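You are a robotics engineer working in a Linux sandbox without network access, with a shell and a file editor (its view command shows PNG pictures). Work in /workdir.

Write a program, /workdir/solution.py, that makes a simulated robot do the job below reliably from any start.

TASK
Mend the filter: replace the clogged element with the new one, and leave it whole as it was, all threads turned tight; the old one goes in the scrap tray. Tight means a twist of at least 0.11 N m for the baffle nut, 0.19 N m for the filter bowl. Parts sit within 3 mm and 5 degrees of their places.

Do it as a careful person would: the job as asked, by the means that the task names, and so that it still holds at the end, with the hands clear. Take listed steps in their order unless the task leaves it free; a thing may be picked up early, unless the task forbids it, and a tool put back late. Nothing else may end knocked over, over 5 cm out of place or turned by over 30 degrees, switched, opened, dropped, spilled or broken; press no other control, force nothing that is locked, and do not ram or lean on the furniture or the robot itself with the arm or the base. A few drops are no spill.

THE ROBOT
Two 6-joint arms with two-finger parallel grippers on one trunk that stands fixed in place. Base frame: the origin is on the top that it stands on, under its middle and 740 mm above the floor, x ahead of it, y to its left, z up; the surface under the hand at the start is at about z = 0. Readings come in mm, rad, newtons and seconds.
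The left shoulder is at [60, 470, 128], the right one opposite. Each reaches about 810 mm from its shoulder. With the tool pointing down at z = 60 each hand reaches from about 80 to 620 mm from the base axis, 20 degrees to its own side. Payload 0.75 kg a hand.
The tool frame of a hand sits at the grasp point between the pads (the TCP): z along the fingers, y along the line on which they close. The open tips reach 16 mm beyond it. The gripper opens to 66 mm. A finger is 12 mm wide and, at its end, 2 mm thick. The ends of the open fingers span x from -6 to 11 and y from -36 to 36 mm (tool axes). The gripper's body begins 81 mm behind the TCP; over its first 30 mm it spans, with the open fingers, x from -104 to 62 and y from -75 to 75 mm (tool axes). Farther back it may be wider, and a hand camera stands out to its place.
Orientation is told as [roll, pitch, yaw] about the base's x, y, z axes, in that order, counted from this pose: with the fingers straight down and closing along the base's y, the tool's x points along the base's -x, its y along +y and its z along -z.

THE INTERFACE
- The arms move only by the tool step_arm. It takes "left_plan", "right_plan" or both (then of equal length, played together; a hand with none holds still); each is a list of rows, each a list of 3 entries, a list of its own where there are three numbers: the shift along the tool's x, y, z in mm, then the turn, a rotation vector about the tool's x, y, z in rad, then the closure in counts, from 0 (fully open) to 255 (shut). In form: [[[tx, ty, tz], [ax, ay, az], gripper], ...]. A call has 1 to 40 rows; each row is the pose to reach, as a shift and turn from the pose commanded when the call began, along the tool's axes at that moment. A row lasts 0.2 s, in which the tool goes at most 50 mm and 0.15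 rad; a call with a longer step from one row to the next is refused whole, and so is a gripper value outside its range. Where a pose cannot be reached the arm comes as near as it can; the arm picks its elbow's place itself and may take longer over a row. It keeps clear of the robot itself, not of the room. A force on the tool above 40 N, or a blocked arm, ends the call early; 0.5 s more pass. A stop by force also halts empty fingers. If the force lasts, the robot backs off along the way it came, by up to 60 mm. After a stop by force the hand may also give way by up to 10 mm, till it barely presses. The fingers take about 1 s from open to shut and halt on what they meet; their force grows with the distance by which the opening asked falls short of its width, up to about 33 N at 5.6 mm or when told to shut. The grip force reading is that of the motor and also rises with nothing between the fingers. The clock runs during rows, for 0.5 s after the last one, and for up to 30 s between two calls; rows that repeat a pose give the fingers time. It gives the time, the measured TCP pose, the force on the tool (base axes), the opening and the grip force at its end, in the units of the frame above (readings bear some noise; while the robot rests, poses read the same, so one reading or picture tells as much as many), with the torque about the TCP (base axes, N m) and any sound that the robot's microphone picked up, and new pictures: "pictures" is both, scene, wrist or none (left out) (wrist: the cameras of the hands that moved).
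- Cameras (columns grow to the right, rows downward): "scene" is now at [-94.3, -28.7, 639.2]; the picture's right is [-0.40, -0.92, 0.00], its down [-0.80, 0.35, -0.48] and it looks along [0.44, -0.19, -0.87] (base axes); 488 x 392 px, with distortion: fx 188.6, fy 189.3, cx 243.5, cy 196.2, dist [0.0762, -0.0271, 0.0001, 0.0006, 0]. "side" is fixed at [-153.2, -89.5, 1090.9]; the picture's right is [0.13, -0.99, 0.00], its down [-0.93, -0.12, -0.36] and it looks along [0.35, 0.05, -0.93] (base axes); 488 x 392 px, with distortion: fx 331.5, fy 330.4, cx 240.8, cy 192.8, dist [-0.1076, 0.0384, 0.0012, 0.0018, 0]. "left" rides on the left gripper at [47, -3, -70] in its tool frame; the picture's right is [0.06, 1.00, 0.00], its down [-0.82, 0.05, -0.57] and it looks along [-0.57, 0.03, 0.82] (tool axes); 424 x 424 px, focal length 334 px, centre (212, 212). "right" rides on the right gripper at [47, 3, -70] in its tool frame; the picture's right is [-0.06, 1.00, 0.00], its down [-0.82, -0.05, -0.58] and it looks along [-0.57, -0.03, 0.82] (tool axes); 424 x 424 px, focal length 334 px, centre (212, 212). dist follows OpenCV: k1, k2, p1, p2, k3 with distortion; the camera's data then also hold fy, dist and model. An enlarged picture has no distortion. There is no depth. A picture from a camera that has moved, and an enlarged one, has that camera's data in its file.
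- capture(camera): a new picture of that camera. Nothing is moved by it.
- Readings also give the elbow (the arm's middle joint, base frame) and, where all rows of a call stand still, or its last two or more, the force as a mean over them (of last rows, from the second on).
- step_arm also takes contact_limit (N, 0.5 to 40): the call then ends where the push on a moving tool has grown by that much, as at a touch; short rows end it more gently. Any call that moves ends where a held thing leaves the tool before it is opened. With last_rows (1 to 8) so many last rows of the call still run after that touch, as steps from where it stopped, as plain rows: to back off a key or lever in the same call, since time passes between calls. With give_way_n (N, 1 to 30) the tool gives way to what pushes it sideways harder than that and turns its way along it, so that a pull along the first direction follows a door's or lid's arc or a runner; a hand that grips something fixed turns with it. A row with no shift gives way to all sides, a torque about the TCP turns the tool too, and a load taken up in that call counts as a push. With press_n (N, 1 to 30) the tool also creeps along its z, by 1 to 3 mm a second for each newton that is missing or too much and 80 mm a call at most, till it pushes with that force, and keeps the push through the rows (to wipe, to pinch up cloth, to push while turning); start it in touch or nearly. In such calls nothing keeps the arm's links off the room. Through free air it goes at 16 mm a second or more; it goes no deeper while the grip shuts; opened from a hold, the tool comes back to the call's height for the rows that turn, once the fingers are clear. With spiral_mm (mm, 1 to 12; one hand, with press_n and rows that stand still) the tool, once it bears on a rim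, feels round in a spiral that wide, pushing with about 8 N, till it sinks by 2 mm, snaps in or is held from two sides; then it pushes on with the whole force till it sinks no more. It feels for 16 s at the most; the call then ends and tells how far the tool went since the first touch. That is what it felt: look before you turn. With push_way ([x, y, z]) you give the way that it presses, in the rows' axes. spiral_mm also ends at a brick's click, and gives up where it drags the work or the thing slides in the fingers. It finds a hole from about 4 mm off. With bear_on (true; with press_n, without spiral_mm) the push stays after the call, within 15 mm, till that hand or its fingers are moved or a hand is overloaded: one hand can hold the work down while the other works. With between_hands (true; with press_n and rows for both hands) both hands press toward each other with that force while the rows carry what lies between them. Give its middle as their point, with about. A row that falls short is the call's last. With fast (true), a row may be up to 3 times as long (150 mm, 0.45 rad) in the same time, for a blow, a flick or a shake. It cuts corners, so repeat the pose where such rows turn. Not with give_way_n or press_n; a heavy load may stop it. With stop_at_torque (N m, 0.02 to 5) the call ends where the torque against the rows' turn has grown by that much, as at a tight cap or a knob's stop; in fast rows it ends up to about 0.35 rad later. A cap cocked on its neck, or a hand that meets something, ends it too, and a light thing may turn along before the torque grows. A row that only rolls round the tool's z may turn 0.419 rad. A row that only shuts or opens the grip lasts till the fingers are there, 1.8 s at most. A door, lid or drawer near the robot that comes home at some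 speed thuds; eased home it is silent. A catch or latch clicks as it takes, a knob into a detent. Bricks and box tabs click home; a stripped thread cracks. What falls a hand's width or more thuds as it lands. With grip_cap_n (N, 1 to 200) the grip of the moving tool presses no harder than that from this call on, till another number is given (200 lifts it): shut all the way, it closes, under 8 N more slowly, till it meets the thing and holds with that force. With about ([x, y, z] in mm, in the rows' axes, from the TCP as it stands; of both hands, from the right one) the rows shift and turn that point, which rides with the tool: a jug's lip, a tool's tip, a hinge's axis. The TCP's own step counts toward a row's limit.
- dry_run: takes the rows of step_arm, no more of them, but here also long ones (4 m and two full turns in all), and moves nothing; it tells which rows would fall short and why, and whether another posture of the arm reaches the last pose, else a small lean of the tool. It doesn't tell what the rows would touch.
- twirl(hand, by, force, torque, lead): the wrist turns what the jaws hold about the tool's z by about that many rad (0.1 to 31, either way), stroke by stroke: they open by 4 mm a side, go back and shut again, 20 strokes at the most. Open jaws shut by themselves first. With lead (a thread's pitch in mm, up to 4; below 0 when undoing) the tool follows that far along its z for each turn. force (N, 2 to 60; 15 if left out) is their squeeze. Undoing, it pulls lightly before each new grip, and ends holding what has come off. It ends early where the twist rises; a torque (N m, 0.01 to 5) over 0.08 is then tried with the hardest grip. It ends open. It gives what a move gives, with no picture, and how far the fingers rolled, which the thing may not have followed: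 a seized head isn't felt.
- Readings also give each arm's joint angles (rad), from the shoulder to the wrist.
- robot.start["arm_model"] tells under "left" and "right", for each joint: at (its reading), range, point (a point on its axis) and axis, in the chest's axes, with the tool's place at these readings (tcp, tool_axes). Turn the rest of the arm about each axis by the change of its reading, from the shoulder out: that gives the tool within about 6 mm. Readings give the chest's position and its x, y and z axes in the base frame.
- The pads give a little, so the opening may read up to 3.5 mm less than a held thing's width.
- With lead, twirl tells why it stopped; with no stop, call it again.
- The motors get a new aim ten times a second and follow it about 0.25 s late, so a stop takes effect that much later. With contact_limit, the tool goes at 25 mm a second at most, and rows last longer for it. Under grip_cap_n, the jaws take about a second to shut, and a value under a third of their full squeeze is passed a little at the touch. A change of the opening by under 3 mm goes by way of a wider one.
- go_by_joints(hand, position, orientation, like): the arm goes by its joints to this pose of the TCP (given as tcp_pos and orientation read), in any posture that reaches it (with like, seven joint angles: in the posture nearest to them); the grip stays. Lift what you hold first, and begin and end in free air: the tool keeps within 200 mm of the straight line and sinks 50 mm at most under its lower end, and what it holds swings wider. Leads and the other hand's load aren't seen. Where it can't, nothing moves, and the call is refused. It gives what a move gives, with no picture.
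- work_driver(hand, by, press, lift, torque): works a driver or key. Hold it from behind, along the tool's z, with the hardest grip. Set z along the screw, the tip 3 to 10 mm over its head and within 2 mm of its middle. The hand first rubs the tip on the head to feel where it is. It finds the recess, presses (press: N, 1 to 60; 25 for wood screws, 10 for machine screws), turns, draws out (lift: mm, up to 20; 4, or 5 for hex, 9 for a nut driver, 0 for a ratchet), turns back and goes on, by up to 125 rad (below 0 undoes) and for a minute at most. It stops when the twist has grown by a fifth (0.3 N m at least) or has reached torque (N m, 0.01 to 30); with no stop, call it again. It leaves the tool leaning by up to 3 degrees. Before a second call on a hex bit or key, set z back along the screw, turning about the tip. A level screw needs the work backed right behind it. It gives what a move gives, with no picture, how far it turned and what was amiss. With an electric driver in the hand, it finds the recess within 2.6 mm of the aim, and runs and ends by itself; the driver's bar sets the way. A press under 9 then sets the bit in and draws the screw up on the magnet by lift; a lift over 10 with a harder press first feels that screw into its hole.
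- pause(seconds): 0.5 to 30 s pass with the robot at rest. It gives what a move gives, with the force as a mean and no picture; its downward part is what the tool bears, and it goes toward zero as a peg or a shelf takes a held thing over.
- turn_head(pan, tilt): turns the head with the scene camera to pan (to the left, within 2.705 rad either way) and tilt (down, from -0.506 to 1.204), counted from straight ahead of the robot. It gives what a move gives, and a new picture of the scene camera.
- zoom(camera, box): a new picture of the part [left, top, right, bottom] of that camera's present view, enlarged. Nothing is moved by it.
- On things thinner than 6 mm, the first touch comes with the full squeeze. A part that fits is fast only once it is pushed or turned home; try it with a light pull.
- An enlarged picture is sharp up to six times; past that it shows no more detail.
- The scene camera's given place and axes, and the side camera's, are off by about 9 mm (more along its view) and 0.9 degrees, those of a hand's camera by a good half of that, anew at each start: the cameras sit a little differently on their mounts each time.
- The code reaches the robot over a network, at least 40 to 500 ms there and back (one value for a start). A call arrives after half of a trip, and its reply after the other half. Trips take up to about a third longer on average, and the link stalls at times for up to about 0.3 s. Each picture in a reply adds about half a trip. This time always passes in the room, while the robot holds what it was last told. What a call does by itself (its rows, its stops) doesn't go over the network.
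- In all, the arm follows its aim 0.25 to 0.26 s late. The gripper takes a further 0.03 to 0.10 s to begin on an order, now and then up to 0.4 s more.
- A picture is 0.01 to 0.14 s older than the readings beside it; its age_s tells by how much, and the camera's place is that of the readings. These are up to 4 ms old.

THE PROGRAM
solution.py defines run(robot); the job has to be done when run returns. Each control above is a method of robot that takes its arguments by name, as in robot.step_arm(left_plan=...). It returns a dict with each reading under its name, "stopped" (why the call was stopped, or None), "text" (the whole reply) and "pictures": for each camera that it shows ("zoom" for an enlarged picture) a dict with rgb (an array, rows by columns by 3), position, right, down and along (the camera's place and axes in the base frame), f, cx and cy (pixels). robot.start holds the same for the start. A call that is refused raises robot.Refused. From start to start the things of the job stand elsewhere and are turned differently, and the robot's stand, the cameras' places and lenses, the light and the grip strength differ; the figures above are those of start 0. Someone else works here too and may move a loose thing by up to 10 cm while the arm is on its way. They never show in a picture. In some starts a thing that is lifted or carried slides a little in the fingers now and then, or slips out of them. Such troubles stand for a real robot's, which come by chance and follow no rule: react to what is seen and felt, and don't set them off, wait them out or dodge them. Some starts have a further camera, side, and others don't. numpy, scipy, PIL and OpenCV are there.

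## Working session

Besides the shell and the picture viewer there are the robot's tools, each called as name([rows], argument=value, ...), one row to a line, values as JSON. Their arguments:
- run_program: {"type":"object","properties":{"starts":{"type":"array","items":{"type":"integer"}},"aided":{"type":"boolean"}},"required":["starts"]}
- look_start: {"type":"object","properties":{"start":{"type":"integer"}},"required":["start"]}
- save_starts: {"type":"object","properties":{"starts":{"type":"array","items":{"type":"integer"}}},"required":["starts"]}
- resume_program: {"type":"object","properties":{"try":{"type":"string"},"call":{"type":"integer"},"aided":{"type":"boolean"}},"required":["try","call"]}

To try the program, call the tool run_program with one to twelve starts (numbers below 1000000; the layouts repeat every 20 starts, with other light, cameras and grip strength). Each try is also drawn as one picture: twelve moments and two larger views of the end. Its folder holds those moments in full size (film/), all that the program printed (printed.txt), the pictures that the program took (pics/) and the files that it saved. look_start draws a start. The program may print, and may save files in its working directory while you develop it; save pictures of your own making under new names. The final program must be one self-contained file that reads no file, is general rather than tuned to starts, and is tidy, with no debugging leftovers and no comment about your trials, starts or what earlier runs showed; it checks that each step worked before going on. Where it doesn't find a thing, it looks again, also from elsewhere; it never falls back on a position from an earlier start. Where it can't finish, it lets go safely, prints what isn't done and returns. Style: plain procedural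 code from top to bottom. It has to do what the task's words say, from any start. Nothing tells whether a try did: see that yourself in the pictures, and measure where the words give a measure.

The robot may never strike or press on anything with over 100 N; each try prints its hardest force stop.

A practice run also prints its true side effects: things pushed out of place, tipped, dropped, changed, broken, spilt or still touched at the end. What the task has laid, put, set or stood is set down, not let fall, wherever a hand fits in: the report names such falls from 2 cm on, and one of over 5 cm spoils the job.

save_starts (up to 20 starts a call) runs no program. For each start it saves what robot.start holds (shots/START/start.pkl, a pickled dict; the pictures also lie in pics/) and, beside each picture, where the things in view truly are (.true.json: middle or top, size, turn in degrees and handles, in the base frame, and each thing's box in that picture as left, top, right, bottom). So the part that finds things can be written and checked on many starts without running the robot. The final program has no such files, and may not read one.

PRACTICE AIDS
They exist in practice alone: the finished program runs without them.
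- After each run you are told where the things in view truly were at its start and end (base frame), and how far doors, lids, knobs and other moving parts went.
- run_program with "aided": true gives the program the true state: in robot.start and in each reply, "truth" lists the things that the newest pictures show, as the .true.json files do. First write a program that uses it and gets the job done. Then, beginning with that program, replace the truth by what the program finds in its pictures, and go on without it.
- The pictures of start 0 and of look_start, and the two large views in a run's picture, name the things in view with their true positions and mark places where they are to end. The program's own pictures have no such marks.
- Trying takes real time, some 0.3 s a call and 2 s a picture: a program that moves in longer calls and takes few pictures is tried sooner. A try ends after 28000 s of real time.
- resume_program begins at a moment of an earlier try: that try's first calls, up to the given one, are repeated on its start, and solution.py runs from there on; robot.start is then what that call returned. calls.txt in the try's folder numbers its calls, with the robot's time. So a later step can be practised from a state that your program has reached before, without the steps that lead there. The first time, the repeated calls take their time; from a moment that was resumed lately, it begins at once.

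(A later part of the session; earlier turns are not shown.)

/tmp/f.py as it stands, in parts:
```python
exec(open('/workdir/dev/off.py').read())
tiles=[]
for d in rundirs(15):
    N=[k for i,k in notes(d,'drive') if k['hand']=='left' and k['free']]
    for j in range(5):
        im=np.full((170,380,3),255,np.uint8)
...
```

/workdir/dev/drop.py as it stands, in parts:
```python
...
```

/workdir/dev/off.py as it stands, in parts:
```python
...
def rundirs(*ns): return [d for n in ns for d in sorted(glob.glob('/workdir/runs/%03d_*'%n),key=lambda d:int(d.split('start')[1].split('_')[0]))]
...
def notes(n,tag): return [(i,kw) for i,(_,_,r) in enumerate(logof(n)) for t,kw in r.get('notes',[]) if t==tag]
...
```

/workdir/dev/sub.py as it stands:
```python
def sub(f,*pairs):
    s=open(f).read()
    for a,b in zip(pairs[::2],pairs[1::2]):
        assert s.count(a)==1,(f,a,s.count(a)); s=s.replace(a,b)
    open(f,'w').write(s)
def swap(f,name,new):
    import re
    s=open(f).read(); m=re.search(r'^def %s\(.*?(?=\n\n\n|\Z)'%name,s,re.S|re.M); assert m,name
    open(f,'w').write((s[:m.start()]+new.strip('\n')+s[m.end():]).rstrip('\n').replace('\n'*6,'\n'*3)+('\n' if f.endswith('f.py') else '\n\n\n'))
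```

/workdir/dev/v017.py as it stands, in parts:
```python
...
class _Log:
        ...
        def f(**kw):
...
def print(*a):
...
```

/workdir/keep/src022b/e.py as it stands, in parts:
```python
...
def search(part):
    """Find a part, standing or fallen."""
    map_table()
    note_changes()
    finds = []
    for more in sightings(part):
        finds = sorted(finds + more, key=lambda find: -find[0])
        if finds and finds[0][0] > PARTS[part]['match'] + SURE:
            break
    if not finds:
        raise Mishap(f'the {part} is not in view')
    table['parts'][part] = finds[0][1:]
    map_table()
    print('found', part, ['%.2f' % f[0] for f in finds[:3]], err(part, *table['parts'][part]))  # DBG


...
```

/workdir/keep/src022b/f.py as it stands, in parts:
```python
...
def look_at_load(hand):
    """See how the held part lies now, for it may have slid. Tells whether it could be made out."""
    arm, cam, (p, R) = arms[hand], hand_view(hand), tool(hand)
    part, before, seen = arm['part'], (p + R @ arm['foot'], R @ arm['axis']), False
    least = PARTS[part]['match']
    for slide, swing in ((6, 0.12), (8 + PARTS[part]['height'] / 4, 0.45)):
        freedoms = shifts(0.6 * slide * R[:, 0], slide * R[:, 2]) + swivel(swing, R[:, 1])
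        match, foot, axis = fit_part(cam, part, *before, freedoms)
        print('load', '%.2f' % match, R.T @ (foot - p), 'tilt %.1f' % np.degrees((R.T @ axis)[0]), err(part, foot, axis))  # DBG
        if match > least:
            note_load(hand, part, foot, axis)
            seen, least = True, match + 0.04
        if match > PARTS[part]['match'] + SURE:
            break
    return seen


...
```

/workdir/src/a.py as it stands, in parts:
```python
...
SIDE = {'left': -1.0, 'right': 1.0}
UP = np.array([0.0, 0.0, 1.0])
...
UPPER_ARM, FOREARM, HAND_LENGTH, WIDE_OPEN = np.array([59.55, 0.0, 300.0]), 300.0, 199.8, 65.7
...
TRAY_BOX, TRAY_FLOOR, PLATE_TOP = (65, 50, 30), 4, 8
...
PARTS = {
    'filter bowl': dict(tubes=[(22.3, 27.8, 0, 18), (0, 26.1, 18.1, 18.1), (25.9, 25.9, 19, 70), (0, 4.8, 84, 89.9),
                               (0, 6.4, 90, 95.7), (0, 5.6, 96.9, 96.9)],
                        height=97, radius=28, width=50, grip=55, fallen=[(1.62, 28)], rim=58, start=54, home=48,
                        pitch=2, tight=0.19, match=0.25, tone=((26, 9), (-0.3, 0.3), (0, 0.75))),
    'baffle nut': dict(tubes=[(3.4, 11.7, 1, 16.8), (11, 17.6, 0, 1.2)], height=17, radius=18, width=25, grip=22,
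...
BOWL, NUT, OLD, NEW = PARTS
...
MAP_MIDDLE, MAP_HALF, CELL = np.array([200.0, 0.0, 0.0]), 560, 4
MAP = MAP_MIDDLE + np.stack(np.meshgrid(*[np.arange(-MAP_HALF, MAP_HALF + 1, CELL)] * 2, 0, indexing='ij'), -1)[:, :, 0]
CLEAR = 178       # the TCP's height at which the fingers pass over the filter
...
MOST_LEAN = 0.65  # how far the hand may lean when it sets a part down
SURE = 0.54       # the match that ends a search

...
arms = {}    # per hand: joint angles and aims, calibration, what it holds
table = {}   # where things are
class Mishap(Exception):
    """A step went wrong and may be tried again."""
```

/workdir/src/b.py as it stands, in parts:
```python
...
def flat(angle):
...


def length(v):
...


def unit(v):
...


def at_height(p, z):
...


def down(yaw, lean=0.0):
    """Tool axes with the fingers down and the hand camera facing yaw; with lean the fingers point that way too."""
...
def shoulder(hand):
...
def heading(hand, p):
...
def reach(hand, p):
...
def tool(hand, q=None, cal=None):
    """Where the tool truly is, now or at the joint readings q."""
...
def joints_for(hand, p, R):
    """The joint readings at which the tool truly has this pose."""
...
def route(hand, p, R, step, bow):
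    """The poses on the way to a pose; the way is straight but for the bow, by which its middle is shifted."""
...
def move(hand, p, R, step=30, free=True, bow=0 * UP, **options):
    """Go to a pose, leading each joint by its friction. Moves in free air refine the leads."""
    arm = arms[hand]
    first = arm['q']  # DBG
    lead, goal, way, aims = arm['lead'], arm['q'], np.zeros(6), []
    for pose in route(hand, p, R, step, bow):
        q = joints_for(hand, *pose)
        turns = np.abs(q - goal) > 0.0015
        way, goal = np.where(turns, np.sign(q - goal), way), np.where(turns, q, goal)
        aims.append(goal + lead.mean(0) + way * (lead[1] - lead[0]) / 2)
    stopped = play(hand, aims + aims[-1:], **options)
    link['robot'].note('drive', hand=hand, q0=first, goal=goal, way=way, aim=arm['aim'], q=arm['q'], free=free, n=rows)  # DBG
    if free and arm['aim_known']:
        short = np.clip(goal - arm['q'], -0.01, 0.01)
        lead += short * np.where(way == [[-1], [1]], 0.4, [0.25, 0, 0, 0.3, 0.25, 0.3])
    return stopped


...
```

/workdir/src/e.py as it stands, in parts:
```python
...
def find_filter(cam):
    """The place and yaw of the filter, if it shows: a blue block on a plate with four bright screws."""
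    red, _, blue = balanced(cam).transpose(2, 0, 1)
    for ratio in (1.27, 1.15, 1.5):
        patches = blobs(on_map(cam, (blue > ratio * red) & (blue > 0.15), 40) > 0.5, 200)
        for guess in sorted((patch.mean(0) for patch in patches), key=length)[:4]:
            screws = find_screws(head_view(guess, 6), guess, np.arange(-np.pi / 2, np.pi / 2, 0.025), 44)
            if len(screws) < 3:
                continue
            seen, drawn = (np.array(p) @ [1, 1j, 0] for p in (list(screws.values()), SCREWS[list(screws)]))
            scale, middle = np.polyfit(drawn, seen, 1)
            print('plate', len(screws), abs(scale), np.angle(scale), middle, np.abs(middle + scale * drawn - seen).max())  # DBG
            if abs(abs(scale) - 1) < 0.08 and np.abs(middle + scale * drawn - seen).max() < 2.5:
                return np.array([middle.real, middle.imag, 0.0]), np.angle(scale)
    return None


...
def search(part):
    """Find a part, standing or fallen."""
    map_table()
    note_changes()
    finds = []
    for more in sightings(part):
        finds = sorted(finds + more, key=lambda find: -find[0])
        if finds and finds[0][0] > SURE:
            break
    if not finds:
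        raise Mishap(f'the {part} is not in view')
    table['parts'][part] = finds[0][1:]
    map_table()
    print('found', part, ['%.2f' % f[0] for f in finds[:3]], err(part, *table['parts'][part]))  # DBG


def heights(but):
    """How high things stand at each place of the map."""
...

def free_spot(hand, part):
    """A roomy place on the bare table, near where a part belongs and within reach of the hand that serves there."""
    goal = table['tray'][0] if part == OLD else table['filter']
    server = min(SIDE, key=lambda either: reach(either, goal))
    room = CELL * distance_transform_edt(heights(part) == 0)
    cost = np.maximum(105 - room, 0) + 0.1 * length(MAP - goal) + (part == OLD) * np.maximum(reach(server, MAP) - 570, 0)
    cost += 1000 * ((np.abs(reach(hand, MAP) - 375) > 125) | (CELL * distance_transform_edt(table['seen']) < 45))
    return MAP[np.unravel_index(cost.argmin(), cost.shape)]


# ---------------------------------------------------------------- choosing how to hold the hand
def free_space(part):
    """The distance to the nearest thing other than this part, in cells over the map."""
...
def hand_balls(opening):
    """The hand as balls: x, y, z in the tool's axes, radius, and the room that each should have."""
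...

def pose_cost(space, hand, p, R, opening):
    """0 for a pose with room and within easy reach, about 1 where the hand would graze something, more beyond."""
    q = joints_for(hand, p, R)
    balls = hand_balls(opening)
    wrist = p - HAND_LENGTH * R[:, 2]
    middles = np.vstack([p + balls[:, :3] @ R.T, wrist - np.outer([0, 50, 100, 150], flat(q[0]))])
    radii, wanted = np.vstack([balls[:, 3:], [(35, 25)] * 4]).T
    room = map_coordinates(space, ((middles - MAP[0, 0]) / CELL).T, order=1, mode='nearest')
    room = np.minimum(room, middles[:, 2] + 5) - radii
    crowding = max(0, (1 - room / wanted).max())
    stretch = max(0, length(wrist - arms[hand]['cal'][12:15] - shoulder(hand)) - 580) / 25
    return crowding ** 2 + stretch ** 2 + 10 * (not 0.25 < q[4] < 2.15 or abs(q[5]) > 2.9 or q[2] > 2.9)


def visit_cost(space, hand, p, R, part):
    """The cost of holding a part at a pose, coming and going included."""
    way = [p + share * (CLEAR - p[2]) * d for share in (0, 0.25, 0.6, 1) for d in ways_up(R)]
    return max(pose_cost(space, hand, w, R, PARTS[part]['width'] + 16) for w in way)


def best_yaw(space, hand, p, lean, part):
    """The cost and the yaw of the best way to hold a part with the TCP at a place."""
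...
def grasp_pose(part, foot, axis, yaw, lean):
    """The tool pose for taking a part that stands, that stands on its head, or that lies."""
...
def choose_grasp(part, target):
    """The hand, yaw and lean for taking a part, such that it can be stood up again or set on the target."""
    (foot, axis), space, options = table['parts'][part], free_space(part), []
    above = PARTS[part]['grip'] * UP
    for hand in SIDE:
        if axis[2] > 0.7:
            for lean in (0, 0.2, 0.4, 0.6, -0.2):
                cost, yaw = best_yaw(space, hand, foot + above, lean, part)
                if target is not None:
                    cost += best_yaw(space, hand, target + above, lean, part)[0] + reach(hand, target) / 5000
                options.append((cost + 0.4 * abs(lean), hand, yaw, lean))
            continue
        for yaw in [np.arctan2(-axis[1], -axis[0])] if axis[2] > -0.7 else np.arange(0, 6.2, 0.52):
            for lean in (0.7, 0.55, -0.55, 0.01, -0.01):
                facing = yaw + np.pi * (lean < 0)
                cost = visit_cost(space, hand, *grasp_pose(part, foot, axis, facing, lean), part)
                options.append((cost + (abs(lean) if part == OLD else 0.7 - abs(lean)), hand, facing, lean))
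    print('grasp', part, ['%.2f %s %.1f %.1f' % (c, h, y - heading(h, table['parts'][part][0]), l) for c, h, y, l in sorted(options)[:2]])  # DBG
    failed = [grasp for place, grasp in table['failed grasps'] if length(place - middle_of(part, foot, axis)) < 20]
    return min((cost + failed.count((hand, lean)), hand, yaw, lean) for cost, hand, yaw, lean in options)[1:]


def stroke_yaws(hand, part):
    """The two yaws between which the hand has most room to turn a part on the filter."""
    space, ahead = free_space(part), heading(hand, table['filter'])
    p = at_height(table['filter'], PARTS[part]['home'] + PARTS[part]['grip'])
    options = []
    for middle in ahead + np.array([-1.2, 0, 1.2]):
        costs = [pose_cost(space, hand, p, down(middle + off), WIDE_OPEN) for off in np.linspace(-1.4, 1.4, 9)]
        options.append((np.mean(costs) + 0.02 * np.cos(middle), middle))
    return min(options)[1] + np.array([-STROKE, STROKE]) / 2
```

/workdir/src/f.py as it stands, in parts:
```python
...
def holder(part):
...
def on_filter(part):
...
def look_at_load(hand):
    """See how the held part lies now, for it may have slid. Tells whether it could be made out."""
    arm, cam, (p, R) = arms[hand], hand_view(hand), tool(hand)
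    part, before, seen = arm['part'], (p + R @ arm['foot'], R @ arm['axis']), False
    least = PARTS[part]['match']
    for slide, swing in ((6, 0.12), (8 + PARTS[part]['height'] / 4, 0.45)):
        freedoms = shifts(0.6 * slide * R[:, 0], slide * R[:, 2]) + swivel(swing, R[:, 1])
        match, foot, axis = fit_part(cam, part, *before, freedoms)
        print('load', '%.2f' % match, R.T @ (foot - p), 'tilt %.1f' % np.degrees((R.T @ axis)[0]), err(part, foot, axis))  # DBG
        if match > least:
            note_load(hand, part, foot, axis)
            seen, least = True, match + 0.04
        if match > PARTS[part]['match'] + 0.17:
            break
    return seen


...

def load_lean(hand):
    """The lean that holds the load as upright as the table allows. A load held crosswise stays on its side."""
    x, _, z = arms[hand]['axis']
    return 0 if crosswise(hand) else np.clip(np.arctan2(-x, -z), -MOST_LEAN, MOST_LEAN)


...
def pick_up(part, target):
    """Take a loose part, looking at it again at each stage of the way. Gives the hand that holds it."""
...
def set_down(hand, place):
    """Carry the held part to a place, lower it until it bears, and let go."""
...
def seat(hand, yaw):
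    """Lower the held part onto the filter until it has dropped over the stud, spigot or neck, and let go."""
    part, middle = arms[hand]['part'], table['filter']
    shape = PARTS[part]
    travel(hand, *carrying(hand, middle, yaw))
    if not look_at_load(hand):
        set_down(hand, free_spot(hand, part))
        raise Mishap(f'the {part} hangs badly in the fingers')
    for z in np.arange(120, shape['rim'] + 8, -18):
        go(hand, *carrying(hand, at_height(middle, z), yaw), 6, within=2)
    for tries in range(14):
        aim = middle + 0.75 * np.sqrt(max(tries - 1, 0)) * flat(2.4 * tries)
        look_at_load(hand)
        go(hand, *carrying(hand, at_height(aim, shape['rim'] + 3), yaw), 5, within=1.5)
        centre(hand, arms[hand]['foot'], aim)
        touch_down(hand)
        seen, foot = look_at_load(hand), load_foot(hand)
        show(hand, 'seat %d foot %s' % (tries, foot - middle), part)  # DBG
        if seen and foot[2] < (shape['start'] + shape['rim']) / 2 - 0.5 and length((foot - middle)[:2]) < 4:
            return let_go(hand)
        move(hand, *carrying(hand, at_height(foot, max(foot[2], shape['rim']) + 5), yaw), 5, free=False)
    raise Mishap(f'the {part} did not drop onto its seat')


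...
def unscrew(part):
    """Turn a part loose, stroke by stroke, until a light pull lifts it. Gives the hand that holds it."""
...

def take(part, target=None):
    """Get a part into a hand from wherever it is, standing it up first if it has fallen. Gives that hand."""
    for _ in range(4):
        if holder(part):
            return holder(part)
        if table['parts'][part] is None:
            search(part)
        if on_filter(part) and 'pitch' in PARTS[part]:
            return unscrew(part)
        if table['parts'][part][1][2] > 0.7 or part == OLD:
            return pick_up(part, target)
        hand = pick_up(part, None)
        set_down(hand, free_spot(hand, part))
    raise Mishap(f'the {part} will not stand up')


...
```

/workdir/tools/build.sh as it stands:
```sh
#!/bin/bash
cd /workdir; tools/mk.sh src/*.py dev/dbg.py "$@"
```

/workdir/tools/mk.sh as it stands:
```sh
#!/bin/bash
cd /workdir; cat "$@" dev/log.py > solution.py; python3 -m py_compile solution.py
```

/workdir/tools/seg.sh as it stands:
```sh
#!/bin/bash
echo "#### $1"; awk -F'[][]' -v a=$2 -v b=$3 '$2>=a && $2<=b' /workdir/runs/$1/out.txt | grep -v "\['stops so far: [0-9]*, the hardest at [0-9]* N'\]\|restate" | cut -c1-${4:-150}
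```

```bash
cd /workdir; cat > /tmp/ed.py <<'EOF'
exec(open('/workdir/dev/sub.py').read())
sub('src/a.py',"SURE = 0.54       # the match that ends a search","SURE = 0.2        # how far a match must pass the least one to end a search")
sub('src/f.py',"        if match > PARTS[part]['match'] + 0.17:","        if match > PARTS[part]['match'] + SURE:")
sub('src/e.py','''        if finds and finds[0][0] > SURE:''','''        if finds and finds[0][0] > PARTS[part]['match'] + SURE:''')
swap('src/e.py','free_spot','''
def free_spot(hand, part):
    """A place on the bare table, near the filter, with room for the hand; for scrap, one that both hands reach."""
    room = CELL * distance_transform_edt(heights(part) == 0)
    cost = np.maximum(105 - room, 0) + 0.1 * length(MAP - table['filter'])
    cost += 1000 * ((np.abs(reach(hand, MAP) - 375) > 125) | (CELL * distance_transform_edt(table['seen']) < 45))
    if part == OLD:
        cost += sum(np.maximum(reach(either, MAP) - 570, 0) for either in SIDE) + 1000 * (room < 35)
    return MAP[np.unravel_index(cost.argmin(), cost.shape)]
''')
swap('src/e.py','pose_cost','''
def pose_cost(space, hand, p, R, balls):
    """0 for a pose with room and within easy reach, about 1 where the hand would graze something, more beyond."""
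    q = joints_for(hand, p, R)
    wrist = p - HAND_LENGTH * R[:, 2]
    middles = np.vstack([p + balls[:, :3] @ R.T, wrist - np.outer([0, 50, 100, 150], flat(q[0]))])
    radii, wanted = np.vstack([balls[:, 3:], [(35, 25)] * 4]).T
    room = map_coordinates(space, ((middles - MAP[0, 0]) / CELL).T, order=1, mode='nearest')
    crowding = np.maximum(1 - (np.minimum(room, middles[:, 2] + 5) - radii) / wanted, 0) ** 2
    stretch = max(0, length(wrist - arms[hand]['cal'][12:15] - shoulder(hand)) - 580) / 25
    strained = not 0.25 < q[4] < 2.15 or abs(q[5]) > 2.9 or q[2] > 2.9
    return 0.75 * crowding.max() + 0.25 * crowding.sum() + stretch ** 2 + 10 * strained


def best_bow(hand, p, R):
    """How to bend the way to a pose, sideways or upward, so that the hand and its load have room all along."""
    part, balls = arms[hand]['part'], hand_balls(WIDE_OPEN)
    if part:
        balls = np.vstack([balls, (*arms[hand]['foot'], PARTS[part]['radius'], 20)])
    space, side = free_space(part), unit(np.cross(UP, p - tool(hand)[0]))
    bows = [across * side + up * UP for across in (0, -50, 50, -110, 110) for up in (0, 50, 110)]
    costs = [length(bow) / 50 + sum(pose_cost(space, hand, *pose, balls) for pose in route(hand, p, R, 30, bow))
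             for bow in bows]
    if np.argmin(costs): print('bow', bows[np.argmin(costs)], '%.1f -> %.1f' % (costs[0], min(costs)))  # DBG
    return bows[np.argmin(costs)]
''')
sub('src/e.py',"pose_cost(space, hand, w, R, PARTS[part]['width'] + 16)","pose_cost(space, hand, w, R, hand_balls(PARTS[part]['width'] + 16))",
'''    space, ahead = free_space(part), heading(hand, table['filter'])
''','''    space, balls, ahead = free_space(part), hand_balls(WIDE_OPEN), heading(hand, table['filter'])
''',
"down(middle + off), WIDE_OPEN)","down(middle + off), balls)",
'''            continue
        for yaw in [np.arctan2''','''            continue
        onward = best_yaw(space, hand, target + above, 0, part)[0] if part == OLD and target is not None else 0
        for yaw in [np.arctan2''',
"options.append((cost + (abs(lean) if","options.append((cost + onward + (abs(lean) if")
EOF
python /tmp/ed.py; tools/seg.sh 022_start300 0 2000 170 | grep -E "DROP|grasp|Mishap|found|==|>>|down" | sed -n 6,50p; tools/seg.sh 022_start314 0 2000 170 | grep -E "DROP|grasp|Mishap|found|==|>>|down" | sed -n 5,50p
```

```text
[116] down p [ -0.7 172.6  78.6] Fz 7.4 Tz 0.0 op 48.7 32.9 
{215s}[120] == lay_aside ('baffle nut',) 232.7
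[233] down p [-136.1  163.7   23.4] Fz 9.5 Tz 0.0 op 23.9 33.2 
{400s}[237] == scrap ('clogged element',) 485.6
[237] grasp clogged element ['0.05 right -0.0 0.0', '0.13 right -0.0 0.2']
[255]    >> ['heard: thud']
[255] DROP clogged element [  -2.93 -127.89  177.78]
[257] DROP -> ([36.0, 127.0], 15.0, 90, -6.0)
[258] Mishap: the clogged element slipped out of the fingers.
{426s}[258] == scrap ('clogged element',) 521.7
{455s}[279] found clogged element ['0.70', '0.70', '0.70'] err [-3.  1. -0.] tilt 90
[279] grasp clogged element ['0.01 left 3.5 0.0', '1.37 left 6.7 -0.0']
[302] down p [ 96.5 355.9  23.5] Fz 19.8 Tz 0.03 op 26.1 32.9 
[306] Mishap: the left hand cannot reach into the scrap tray.
{507s}[306] == scrap ('clogged element',) 590.8
[306] grasp clogged element ['0.01 left -0.0 0.0', '10.01 left 3.1 -0.0']
[326] down p [ 96.1 356.3  24. ] Fz 11.5 Tz 0.04 op 25.6 32.9 
[330] Mishap: the left hand cannot reach into the scrap tray.
{544s}[330] == scrap ('clogged element',) 626.9
[330] grasp clogged element ['0.01 left 0.0 0.0', '10.01 left 3.2 -0.0']
[349] down p [ 95.1 356.3  24.5] Fz 7.8 Tz -0.02 op 26.1 33.1 
[353] Mishap: the left hand cannot reach into the scrap tray.
{581s}[353] == install ('new element',) 662.6
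{588s}[360] found new element ['0.75'] err [-1.8 -1.6  0. ] tilt 0
[360] grasp new element ['0.53 right 0.3 0.6', '0.96 right 1.5 0.4']
[374]    >> ['heard: thud']
[374] DROP new element [-11.53 -10.21 176.77]
[375]    >> ['heard: thud, thud']
[376] DROP -> ([-413.0, -37.0], 22.0, 0, -740.0)
[377] Mishap: the new element slipped out of the fingers.
{614s}[377] == install ('new element',) 702.1
[377] grasp new element ['0.10 right -0.0 0.0', '0.10 left -0.0 0.0']
[381] Mishap: the new element is no longer at [160.  -0.  58.].
{622s}[381] == install ('new element',) 709.2
{726s}[411] found new element ['0.48', '0.48', '0.48'] err [606.8 -13.8 744. ] tilt 0
[411] grasp new element ['0.48 right 0.3 0.7', '0.50 right 3.4 -0.6']
[417]    >> ['stopped in row 4 (right hand): the force on the tool passed its limit at 64 N (the readings are from after the stop); the commanded pose is now the me']
[417] Mishap: stopped in row 4 (right hand): the force on the tool passed its limit at 64 N (the readings are from after the stop); the commanded pose is now the measured
{740s}[417] == install ('new element',) 796.4
[417] grasp new element ['2.25 right 0.4 0.7', '2.40 right 0.4 0.6']
[425]    >> ['stopped in row 4 (right hand): the force on the tool passed its limit at 49 N (the readings are from after the stop); the commanded pose is now the me']
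[425] Mishap: stopped in row 4 (right hand): the force on the tool passed its limit at 49 N (the readings are from after the stop); the commanded pose is now the measured
{752s}[425] == install ('new element',) 811.2
[425] grasp new element ['2.25 right 0.3 0.7', '2.40 right 0.3 0.6']
[433]    >> ['stopped in row 4 (right hand): the force on the tool passed its limit at 48 N (the readings are from after the stop); the commanded pose is now the me']
{113s}[54] == lay_aside ('filter bowl',) 92.0
[111]    >> ['heard: thud']
[111] DROP filter bowl [ -0.16  68.31 205.25]
[113] DROP -> ([204.0, 211.0], 11.0, 93, -14.0)
[114] Mishap: the filter bowl slipped out of the fingers.
{252s}[114] == lay_aside ('filter bowl',) 237.9
{283s}[135] found filter bowl ['0.44'] err [  5.7 -77.8  -1.4] tilt 93
[135] grasp filter bowl ['1.84 left 5.8 -0.0', '2.84 right 0.3 0.6']
[138] Mishap: the filter bowl is no longer at [230. 200.  28.].
{295s}[138] == lay_aside ('filter bowl',) 267.8
{488s}[168] found filter bowl ['0.41', '0.41', '0.35'] err [-0.   2.4 -1.4] tilt 93
[168] grasp filter bowl ['0.21 left -0.4 0.7', '0.84 left -0.4 0.6']
[189] down p [-217.6  114.2   57.2] Fz 7.3 Tz 0.03 op 48.6 32.9 
[193] grasp filter bowl ['0.00 left -0.0 0.0', '0.08 left -0.0 0.2']
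[212] down p [-230.2  112.1   53.9] Fz 13.1 Tz -0.02 op 49.6 32.6 
{578s}[216] == lay_aside ('baffle nut',) 488.1
[315] DROP baffle nut [  0.37  -0.53 143.  ]
[317] DROP -> ([108.0, -36.0], -30.0, 180, 0.0)
[318] Mishap: the baffle nut slipped out of the fingers.
{781s}[318] == lay_aside ('baffle nut',) 736.5
[325] Mishap: the baffle nut is no longer at [239.  69. 100.].
{790s}[325] == lay_aside ('baffle nut',) 750.1
{819s}[346] found baffle nut ['0.55', '0.47'] err [-2.9 -2.5 -0.5] tilt 180
[346] grasp baffle nut ['0.16 right 1.7 0.6', '0.51 left 5.1 0.6']
[356]    >> ["right hand out of reach, approached as far as the arm can: row 8 (row 8: the arm would meet the robot's body; short by 6.0 mm and 0.035 rad)"]
[357] Mishap: it found no way there; nothing moved.
{850s}[357] == lay_aside ('baffle nut',) 796.9
[372] down p [-252.8 -210.6   23.5] Fz 8.6 Tz -0.11 op 31.6 32.8 
{876s}[376] == scrap ('clogged element',) 821.5
[376] grasp clogged element ['0.17 right -0.0 0.2', '0.21 right 2.1 -0.2']
[378]    >> ["right hand out of reach, approached as far as the arm can: row 7 (row 7: the arm would meet the robot's body; short by 11.0 mm and 0.052 rad)"]
[380]    >> ["right hand out of reach, approached as far as the arm can: row 1 (row 1: the arm would meet the robot's body; short by 13.0 mm and 0.052 rad)"]
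[382]    >> ["right hand out of reach, approached as far as the arm can: row 1 (row 1: the arm would meet the robot's body; short by 16.0 mm and 0.07 rad)"]
[384]    >> ["right hand out of reach, approached as far as the arm can: row 1 (row 1: the arm would meet the robot's body; short by 16.0 mm and 0.07 rad)"]
[386]    >> ["right hand out of reach, approached as far as the arm can: row 1 (row 1: the arm would meet the robot's body; short by 15.0 mm and 0.07 rad)"]
[386] Mishap: the right hand did not get to its place.
{892s}[386] == scrap ('clogged element',) 836.4
[386] grasp clogged element ['0.17 right -0.0 0.2', '0.21 right 2.1 -0.2']
[388]    >> ["right hand out of reach, approached as far as the arm can: row 1 (row 1: the arm would meet the robot's body; short by 21.0 mm and 0.07 rad)"]
[390]    >> ["right hand out of reach, approached as far as the arm can: row 1 (row 1: the arm would meet the robot's body; short by 23.0 mm and 0.087 rad)"]
[392]    >> ["right hand out of reach, approached as far as the arm can: row 1 (row 1: the arm would meet the robot's body; short by 22.0 mm and 0.07 rad)"]
[394]    >> ["right hand out of reach, approached as far as the arm can: row 1 (row 1: the arm would meet the robot's body; short by 22.0 mm and 0.07 rad)"]
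[396]    >> ["right hand out of reach, approached as far as the arm can: row 1 (row 1: the arm would meet the robot's body; short by 23.0 mm and 0.087 rad)"]
[396] Mishap: the right hand did not get to its place.
{905s}[396] == scrap ('clogged element',) 847.3
[396] grasp clogged element ['0.17 right -0.0 0.2', '0.21 right 2.1 -0.2']
```

```bash
cd /workdir; cat > /tmp/ed.py <<'EOF'
exec(open('/workdir/dev/sub.py').read())
swap('src/f.py','take','''
def take(part, target=None):
    """Get a part into a hand from wherever it is, standing it up first if it has fallen. Gives that hand."""
    for _ in range(5):
        hand = holder(part)
        if not hand:
            if table['parts'][part] is None:
                search(part)
            hand = unscrew(part) if on_filter(part) and 'pitch' in PARTS[part] else pick_up(part, target)
        if part == OLD or can_stand(hand):
            return hand
        set_down(hand, free_spot(hand, part))
    raise Mishap(f'the {part} will not stand up')
''')
sub('src/f.py','''def load_lean(hand):''','''def can_stand(hand):
    """Whether the hand can lean far enough to hold its load upright."""
    return arms[hand]['axis'][2] < -np.cos(MOST_LEAN + 0.05)


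def load_lean(hand):''',
'''    if not look_at_load(hand):
        set_down''','''    if not look_at_load(hand) or not can_stand(hand):
        set_down''')
EOF
python /tmp/ed.py; awk 'length>120 && !/# DBG/' src/*.py
cat > /tmp/t11.py <<'EOF'
# offline: costs & bows on logged states
import sys
exec(open('/workdir/dev/off.py').read())
for d in rundirs(20,21)[int(sys.argv[1])::2]:
    st=notes(d,'state'); out=[]
    for i,s in st:
        if s['step']!=('scrap',(OLD,)): continue
        arms.update(s['arms']); table.clear(); table.update(s['table']); table.setdefault('failed grasps',[])
        if table['parts'][OLD] is None: continue
        place=at_height(table['tray'][0],TRAY_FLOOR)
        hand,yaw,lean=choose_grasp(OLD,place)
        t=time.time(); sp=free_space(OLD); t=time.time()-t
        cost,y2=best_yaw(sp,hand,at_height(place,30),lean,OLD)
        p,R=grasp_pose(OLD,*table['parts'][OLD],yaw,lean)
        arms[hand]['q']=joints_for(hand,np.array([260.,-430*SIDE[hand],315]),down(0))
        t1=time.time(); b0=best_bow(hand,at_height(p,CLEAR),R); t1=time.time()-t1
        arms[hand]['q']=joints_for(hand,at_height(p,CLEAR),R)
        b1=best_bow(hand,at_height(place,CLEAR),down(y2,lean))
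        print(d[-8:],hand,lean,'%.2f'%cost,b0.round(),b1.round(),'spots',free_spot('left',OLD)[:2],table['filter'][:2].round(),'%.1f %.1f'%(t,t1),flush=True)
        break
EOF
(python /tmp/t11.py 0 & python /tmp/t11.py 1; wait) | sort
```

```text
start200 right 0 0.00 [0. 0. 0.] [0. 0. 0.] spots [280.  24.] [176.   9.] 0.4 0.4
start201 right 0 0.00 [0. 0. 0.] [0. 0. 0.] spots [ 88. -28.] [207.   7.] 0.3 0.4
start202 right 0.2 0.00 [0. 0. 0.] [0. 0. 0.] spots [ 76. 100.] [318.  -4.] 0.3 0.3
start203 right 0 0.00 [0. 0. 0.] [0. 0. 0.] spots [136.  12.] [262.  13.] 0.4 0.3
start204 right 0 0.00 [0. 0. 0.] [0. 0. 0.] spots [ 60. 100.] [165. -11.] 0.3 0.4
start205 right 0.2 0.00 [0. 0. 0.] [0. 0. 0.] spots [100.  32.] [205.  52.] 0.3 0.4
start206 right 0.4 0.00 [0. 0. 0.] [0. 0. 0.] spots [288.  48.] [161. 117.] 0.5 0.3
start207 right 0.2 0.00 [0. 0. 0.] [0. 0. 0.] spots [112.  60.] [225.  55.] 0.3 0.3
start208 right 0.2 0.00 [0. 0. 0.] [0. 0. 0.] spots [108.  76.] [226.  67.] 0.3 0.7
start209 right 0 0.00 [0. 0. 0.] [0. 0. 0.] spots [124.  16.] [251.  -4.] 0.3 0.3
start210 right 0.2 0.00 [0. 0. 0.] [0. 0. 0.] spots [100.  68.] [218.  35.] 0.3 1.0
start211 right 0 0.00 [0. 0. 0.] [0. 0. 0.] spots [272.  56.] [163.  64.] 0.3 0.3
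start212 right 0.4 0.00 [0. 0. 0.] [0. 0. 0.] spots [40. 96.] [223.  89.] 0.3 0.3
start214 right 0.2 0.00 [0. 0. 0.] [0. 0. 0.] spots [88. 76.] [215.  48.] 0.3 0.3
start215 right 0.4 0.00 [0. 0. 0.] [0. 0. 0.] spots [152.   0.] [330.  47.] 0.3 0.3
start216 right 0.4 0.00 [0. 0. 0.] [0. 0. 0.] spots [124.  56.] [266.  94.] 0.3 0.4
start217 right 0.2 0.00 [0. 0. 0.] [0. 0. 0.] spots [96. 72.] [211.  48.] 0.6 0.3
start218 right 0.4 0.00 [0. 0. 0.] [0. 0. 0.] spots [116.  48.] [245. 101.] 1.0 0.4
start219 right 0 0.00 [0. 0. 0.] [0. 0. 0.] spots [72. 88.] [165.   4.] 0.6 0.3
start223 right 0 0.00 [0. 0. 0.] [0. 0. 0.] spots [140.   8.] [267.   7.] 0.4 1.0
start229 right 0 0.00 [0. 0. 0.] [0. 0. 0.] spots [120.  44.] [261.   2.] 0.4 1.0
start233 right 0 0.00 [0. 0. 0.] [0. 0. 0.] spots [ 96. 100.] [156. -53.] 0.3 0.4
start237 right 0.2 0.00 [0. 0. 0.] [0. 0. 0.] spots [100.  64.] [215.  47.] 0.3 0.4
```

```bash
cd /workdir; echo "SEED = 0; NDROP = 2; ALSO = []" > /tmp/x.py; tools/build.sh dev/drop.py /tmp/x.py; python -c "import solution"; python -m pyflakes solution.py 2>/dev/null | head
```

```text
(no output)
```

run_program(starts=[300,302,304,314,319,321,323,326,330,333,336,337], aided=true)

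```text
start 300: the program ran to its end; ended at 3 s after 3 calls; force stops 0; side effects: none; picture: runs/023_start300/film.png
truly, at the start (base frame, mm): new element middle [55.0, -61.0, 18.0], turned -86.0 degrees; baffle nut middle [164.0, 0.0, 102.0], turned -90.0 degrees; filter bowl middle [164.0, 0.0, 97.0], turned -90.0 degrees; clogged element middle [164.0, 0.0, 76.0], turned -90.0 degrees; scrap tray top [156.0, -215.0, 4.0], turned -65.0 degrees; leaflet holder middle [479.0, 540.0, 107.0], turned -90.0 degrees; scrap tray middle [156.0, -215.0, 15.0], turned -65.0 degrees
truly, at the end (base frame, mm): new element middle [55.0, -61.0, 18.0], turned -86.0 degrees; baffle nut middle [164.0, 0.0, 102.0], turned -90.0 degrees; filter bowl middle [164.0, 0.0, 97.0], turned -90.0 degrees; clogged element middle [164.0, 0.0, 76.0], turned -90.0 degrees; scrap tray top [156.0, -215.0, 4.0], turned -65.0 degrees; leaflet holder middle [479.0, 540.0, 107.0], turned -90.0 degrees; scrap tray middle [156.0, -215.0, 15.0], turned -65.0 degrees
                                                                             ^^^^
NameError: name 'rows' is not defined

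start 302: the program ran to its end; ended at 4 s after 3 calls; force stops 0; side effects: none; picture: runs/023_start302/film.png
truly, at the start (base frame, mm): new element middle [282.0, 200.0, 18.0], turned 68.0 degrees; baffle nut middle [314.0, 0.0, 102.0], turned -90.0 degrees; filter bowl middle [314.0, 0.0, 97.0], turned -90.0 degrees; clogged element middle [314.0, 0.0, 76.0], turned -90.0 degrees; scrap tray top [199.0, -111.0, 4.0], turned -84.0 degrees; scrap tray middle [199.0, -111.0, 15.0], turned -84.0 degrees; leaflet middle [502.0, 47.0, 133.0], turned -96.0 degrees
truly, at the end (base frame, mm): new element middle [282.0, 200.0, 18.0], turned 68.0 degrees; baffle nut middle [314.0, 0.0, 102.0], turned -90.0 degrees; filter bowl middle [314.0, 0.0, 97.0], turned -90.0 degrees; clogged element middle [314.0, 0.0, 76.0], turned -90.0 degrees; scrap tray top [199.0, -111.0, 4.0], turned -84.0 degrees; scrap tray middle [199.0, -111.0, 15.0], turned -84.0 degrees; leaflet middle [502.0, 47.0, 133.0], turned -96.0 degrees
                                                                             ^^^^
NameError: name 'rows' is not defined

start 304: the program ran to its end; ended at 5 s after 3 calls; force stops 0; side effects: none; picture: runs/023_start304/film.png
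truly, at the start (base frame, mm): new element middle [243.0, 206.0, 18.0], turned 44.0 degrees; baffle nut middle [164.0, 0.0, 102.0], turned -90.0 degrees; filter bowl middle [164.0, 0.0, 97.0], turned -90.0 degrees; clogged element middle [164.0, 0.0, 76.0], turned -90.0 degrees; scrap tray top [189.0, -168.0, 4.0], turned -62.0 degrees; leaflet middle [435.0, -88.0, 133.0], turned -103.0 degrees; scrap tray middle [189.0, -168.0, 15.0], turned -62.0 degrees
truly, at the end (base frame, mm): new element middle [243.0, 206.0, 18.0], turned 44.0 degrees; baffle nut middle [164.0, 0.0, 102.0], turned -90.0 degrees; filter bowl middle [164.0, 0.0, 97.0], turned -90.0 degrees; clogged element middle [164.0, 0.0, 76.0], turned -90.0 degrees; scrap tray top [189.0, -168.0, 4.0], turned -62.0 degrees; leaflet middle [435.0, -88.0, 133.0], turned -103.0 degrees; scrap tray middle [189.0, -168.0, 15.0], turned -62.0 degrees
                                                                             ^^^^
NameError: name 'rows' is not defined

start 314: the program ran to its end; ended at 4 s after 3 calls; force stops 0; side effects: none; picture: runs/023_start314/film.png
truly, at the start (base frame, mm): new element middle [120.0, 171.0, 18.0], turned 155.0 degrees; baffle nut middle [214.0, 50.0, 102.0], turned -90.0 degrees; filter bowl middle [214.0, 50.0, 97.0], turned -90.0 degrees; clogged element middle [214.0, 50.0, 76.0], turned -90.0 degrees; scrap tray top [145.0, -203.0, 4.0], turned -89.0 degrees; leaflet middle [388.0, -10.0, 133.0], turned -92.0 degrees; scrap tray middle [145.0, -203.0, 15.0], turned -89.0 degrees
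truly, at the end (base frame, mm): new element middle [120.0, 171.0, 18.0], turned 155.0 degrees; baffle nut middle [214.0, 50.0, 102.0], turned -90.0 degrees; filter bowl middle [214.0, 50.0, 97.0], turned -90.0 degrees; clogged element middle [214.0, 50.0, 76.0], turned -90.0 degrees; scrap tray top [145.0, -203.0, 4.0], turned -89.0 degrees; leaflet middle [388.0, -10.0, 133.0], turned -92.0 degrees; scrap tray middle [145.0, -203.0, 15.0], turned -89.0 degrees
                                                                             ^^^^
NameError: name 'rows' is not defined

start 319: the program ran to its end; ended at 4 s after 3 calls; force stops 0; side effects: none; picture: runs/023_start319/film.png
truly, at the start (base frame, mm): new element middle [176.0, 140.0, 18.0], turned 46.0 degrees; baffle nut middle [164.0, 0.0, 102.0], turned -90.0 degrees; filter bowl middle [164.0, 0.0, 97.0], turned -90.0 degrees; clogged element middle [164.0, 0.0, 76.0], turned -90.0 degrees; scrap tray top [115.0, -166.0, 4.0], turned -68.0 degrees; leaflet middle [354.0, -32.0, 133.0], turned -95.0 degrees; scrap tray middle [115.0, -166.0, 15.0], turned -68.0 degrees
truly, at the end (base frame, mm): new element middle [176.0, 140.0, 18.0], turned 46.0 degrees; baffle nut middle [164.0, 0.0, 102.0], turned -90.0 degrees; filter bowl middle [164.0, 0.0, 97.0], turned -90.0 degrees; clogged element middle [164.0, 0.0, 76.0], turned -90.0 degrees; scrap tray top [115.0, -166.0, 4.0], turned -68.0 degrees; leaflet middle [354.0, -32.0, 133.0], turned -95.0 degrees; scrap tray middle [115.0, -166.0, 15.0], turned -68.0 degrees
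                                                                             ^^^^
NameError: name 'rows' is not defined

start 321: the program ran to its end; ended at 4 s after 3 calls; force stops 0; side effects: none; picture: runs/023_start321/film.png
truly, at the start (base frame, mm): new element middle [120.0, 47.0, 18.0], turned -176.0 degrees; baffle nut middle [214.0, 0.0, 102.0], turned -90.0 degrees; filter bowl middle [214.0, 0.0, 97.0], turned -90.0 degrees; clogged element middle [214.0, 0.0, 76.0], turned -90.0 degrees; scrap tray top [202.0, -191.0, 4.0], turned -102.0 degrees; leaflet middle [454.0, 4.0, 133.0], turned -92.0 degrees; scrap tray middle [202.0, -191.0, 15.0], turned -102.0 degrees
truly, at the end (base frame, mm): new element middle [120.0, 47.0, 18.0], turned -176.0 degrees; baffle nut middle [214.0, 0.0, 102.0], turned -90.0 degrees; filter bowl middle [214.0, 0.0, 97.0], turned -90.0 degrees; clogged element middle [214.0, 0.0, 76.0], turned -90.0 degrees; scrap tray top [202.0, -191.0, 4.0], turned -102.0 degrees; scrap tray middle [202.0, -191.0, 15.0], turned -102.0 degrees; leaflet middle [454.0, 4.0, 133.0], turned -92.0 degrees
                                                                             ^^^^
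NameError: name 'rows' is not defined

start 323: the program ran to its end; ended at 5 s after 3 calls; force stops 0; side effects: none; picture: runs/023_start323/film.png
truly, at the start (base frame, mm): new element middle [258.0, -80.0, 18.0], turned 20.0 degrees; baffle nut middle [264.0, 0.0, 102.0], turned -90.0 degrees; filter bowl middle [264.0, 0.0, 97.0], turned -90.0 degrees; clogged element middle [264.0, 0.0, 76.0], turned -90.0 degrees; scrap tray top [157.0, -151.0, 4.0], turned -101.0 degrees; leaflet middle [492.0, 115.0, 133.0], turned -92.0 degrees; scrap tray middle [157.0, -151.0, 15.0], turned -101.0 degrees
truly, at the end (base frame, mm): new element middle [258.0, -80.0, 18.0], turned 20.0 degrees; baffle nut middle [264.0, 0.0, 102.0], turned -90.0 degrees; filter bowl middle [264.0, 0.0, 97.0], turned -90.0 degrees; clogged element middle [264.0, 0.0, 76.0], turned -90.0 degrees; scrap tray top [157.0, -151.0, 4.0], turned -101.0 degrees; scrap tray middle [157.0, -151.0, 15.0], turned -101.0 degrees; leaflet middle [492.0, 115.0, 133.0], turned -92.0 degrees
                                                                             ^^^^
NameError: name 'rows' is not defined

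start 326: the program ran to its end; ended at 4 s after 3 calls; force stops 0; side effects: none; picture: runs/023_start326/film.png
truly, at the start (base frame, mm): new element middle [236.0, 188.0, 18.0], turned -132.0 degrees; baffle nut middle [164.0, 100.0, 102.0], turned -90.0 degrees; filter bowl middle [164.0, 100.0, 97.0], turned -90.0 degrees; clogged element middle [164.0, 100.0, 76.0], turned -90.0 degrees; scrap tray top [203.0, -96.0, 4.0], turned -102.0 degrees; leaflet middle [478.0, 28.0, 133.0], turned -88.0 degrees; leaflet holder middle [479.0, 640.0, 107.0], turned -90.0 degrees
truly, at the end (base frame, mm): new element middle [236.0, 188.0, 18.0], turned -132.0 degrees; baffle nut middle [164.0, 100.0, 102.0], turned -90.0 degrees; filter bowl middle [164.0, 100.0, 97.0], turned -90.0 degrees; clogged element middle [164.0, 100.0, 76.0], turned -90.0 degrees; scrap tray top [203.0, -96.0, 4.0], turned -102.0 degrees; leaflet middle [478.0, 28.0, 133.0], turned -88.0 degrees; leaflet holder middle [479.0, 640.0, 107.0], turned -90.0 degrees
                                                                             ^^^^
NameError: name 'rows' is not defined

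start 330: the program ran to its end; ended at 5 s after 3 calls; force stops 0; side effects: none; picture: runs/023_start330/film.png
truly, at the start (base frame, mm): new element middle [98.0, -11.0, 18.0], turned -76.0 degrees; baffle nut middle [214.0, 50.0, 102.0], turned -90.0 degrees; filter bowl middle [214.0, 50.0, 97.0], turned -90.0 degrees; clogged element middle [214.0, 50.0, 76.0], turned -90.0 degrees; scrap tray top [214.0, -124.0, 4.0], turned -122.0 degrees; leaflet middle [476.0, 144.0, 133.0], turned -102.0 degrees; scrap tray middle [214.0, -124.0, 15.0], turned -122.0 degrees
truly, at the end (base frame, mm): new element middle [98.0, -11.0, 18.0], turned -76.0 degrees; baffle nut middle [214.0, 50.0, 102.0], turned -90.0 degrees; filter bowl middle [214.0, 50.0, 97.0], turned -90.0 degrees; clogged element middle [214.0, 50.0, 76.0], turned -90.0 degrees; scrap tray top [214.0, -124.0, 4.0], turned -122.0 degrees; scrap tray middle [214.0, -124.0, 15.0], turned -122.0 degrees; leaflet middle [476.0, 144.0, 133.0], turned -102.0 degrees
                                                                             ^^^^
NameError: name 'rows' is not defined

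start 333: the program ran to its end; ended at 3 s after 3 calls; force stops 0; side effects: none; picture: runs/023_start333/film.png
truly, at the start (base frame, mm): new element middle [184.0, 29.0, 18.0], turned -113.0 degrees; baffle nut middle [164.0, -50.0, 102.0], turned -90.0 degrees; filter bowl middle [164.0, -50.0, 97.0], turned -90.0 degrees; clogged element middle [164.0, -50.0, 76.0], turned -90.0 degrees; scrap tray top [155.0, -203.0, 4.0], turned -83.0 degrees; leaflet holder middle [479.0, 490.0, 107.0], turned -90.0 degrees; scrap tray middle [155.0, -203.0, 15.0], turned -83.0 degrees; leaflet middle [373.0, 49.0, 133.0], turned -101.0 degrees
truly, at the end (base frame, mm): new element middle [184.0, 29.0, 18.0], turned -113.0 degrees; baffle nut middle [164.0, -50.0, 102.0], turned -90.0 degrees; filter bowl middle [164.0, -50.0, 97.0], turned -90.0 degrees; clogged element middle [164.0, -50.0, 76.0], turned -90.0 degrees; scrap tray top [155.0, -203.0, 4.0], turned -83.0 degrees; leaflet holder middle [479.0, 490.0, 107.0], turned -90.0 degrees; scrap tray middle [155.0, -203.0, 15.0], turned -83.0 degrees; leaflet middle [373.0, 49.0, 133.0], turned -101.0 degrees
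                                                                             ^^^^
NameError: name 'rows' is not defined

start 336: the program ran to its end; ended at 4 s after 3 calls; force stops 0; side effects: none; picture: runs/023_start336/film.png
truly, at the start (base frame, mm): new element middle [140.0, 172.0, 18.0], turned 130.0 degrees; baffle nut middle [264.0, 100.0, 102.0], turned -90.0 degrees; filter bowl middle [264.0, 100.0, 97.0], turned -90.0 degrees; clogged element middle [264.0, 100.0, 76.0], turned -90.0 degrees; scrap tray top [251.0, -139.0, 4.0], turned -69.0 degrees; leaflet middle [532.0, 125.0, 133.0], turned -93.0 degrees
truly, at the end (base frame, mm): new element middle [140.0, 172.0, 18.0], turned 130.0 degrees; baffle nut middle [264.0, 100.0, 102.0], turned -90.0 degrees; filter bowl middle [264.0, 100.0, 97.0], turned -90.0 degrees; clogged element middle [264.0, 100.0, 76.0], turned -90.0 degrees; scrap tray top [251.0, -139.0, 4.0], turned -69.0 degrees; leaflet middle [532.0, 125.0, 133.0], turned -93.0 degrees
                                                                             ^^^^
NameError: name 'rows' is not defined

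start 337: the program ran to its end; ended at 4 s after 3 calls; force stops 0; side effects: none; picture: runs/023_start337/film.png
truly, at the start (base frame, mm): new element middle [228.0, 137.0, 18.0], turned 126.0 degrees; baffle nut middle [214.0, 50.0, 102.0], turned -90.0 degrees; filter bowl middle [214.0, 50.0, 97.0], turned -90.0 degrees; clogged element middle [214.0, 50.0, 76.0], turned -90.0 degrees; scrap tray top [204.0, -157.0, 4.0], turned -121.0 degrees; scrap tray middle [204.0, -157.0, 15.0], turned -121.0 degrees; leaflet middle [512.0, 15.0, 133.0], turned -91.0 degrees
truly, at the end (base frame, mm): new element middle [228.0, 137.0, 18.0], turned 126.0 degrees; baffle nut middle [214.0, 50.0, 102.0], turned -90.0 degrees; filter bowl middle [214.0, 50.0, 97.0], turned -90.0 degrees; clogged element middle [214.0, 50.0, 76.0], turned -90.0 degrees; scrap tray top [204.0, -157.0, 4.0], turned -121.0 degrees; scrap tray middle [204.0, -157.0, 15.0], turned -121.0 degrees; leaflet middle [512.0, 15.0, 133.0], turned -91.0 degrees
                                                                             ^^^^
NameError: name 'rows' is not defined
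```

```bash
cd /workdir; sed -i 's/free=free, n=rows)/free=free, n=len(aims))/' src/b.py; cat > tools/names.py <<'EOF'
import dis,builtins,sys,types
src=open('/workdir/solution.py').read(); g={}; code=compile(src,'s','exec'); exec(code,g); used=set()
def walk(c):
    for i in dis.get_instructions(c):
        if i.opname in('LOAD_GLOBAL','LOAD_NAME'):
            used.add(i.argval)
            if i.opname=='LOAD_GLOBAL' and i.argval not in g and not hasattr(builtins,i.argval): print('UNDEFINED',i.argval,'in',c.co_name)
    for k in c.co_consts:
        if isinstance(k,types.CodeType): walk(k)
walk(code); print('unused:',[n for n in g if n not in used and n not in('run','__builtins__','__doc__')])
EOF
echo 'python tools/names.py' >> tools/build.sh; tools/build.sh dev/drop.py /tmp/x.py; rm -rf runs/023_*/pics
```

```text
unused: []
```

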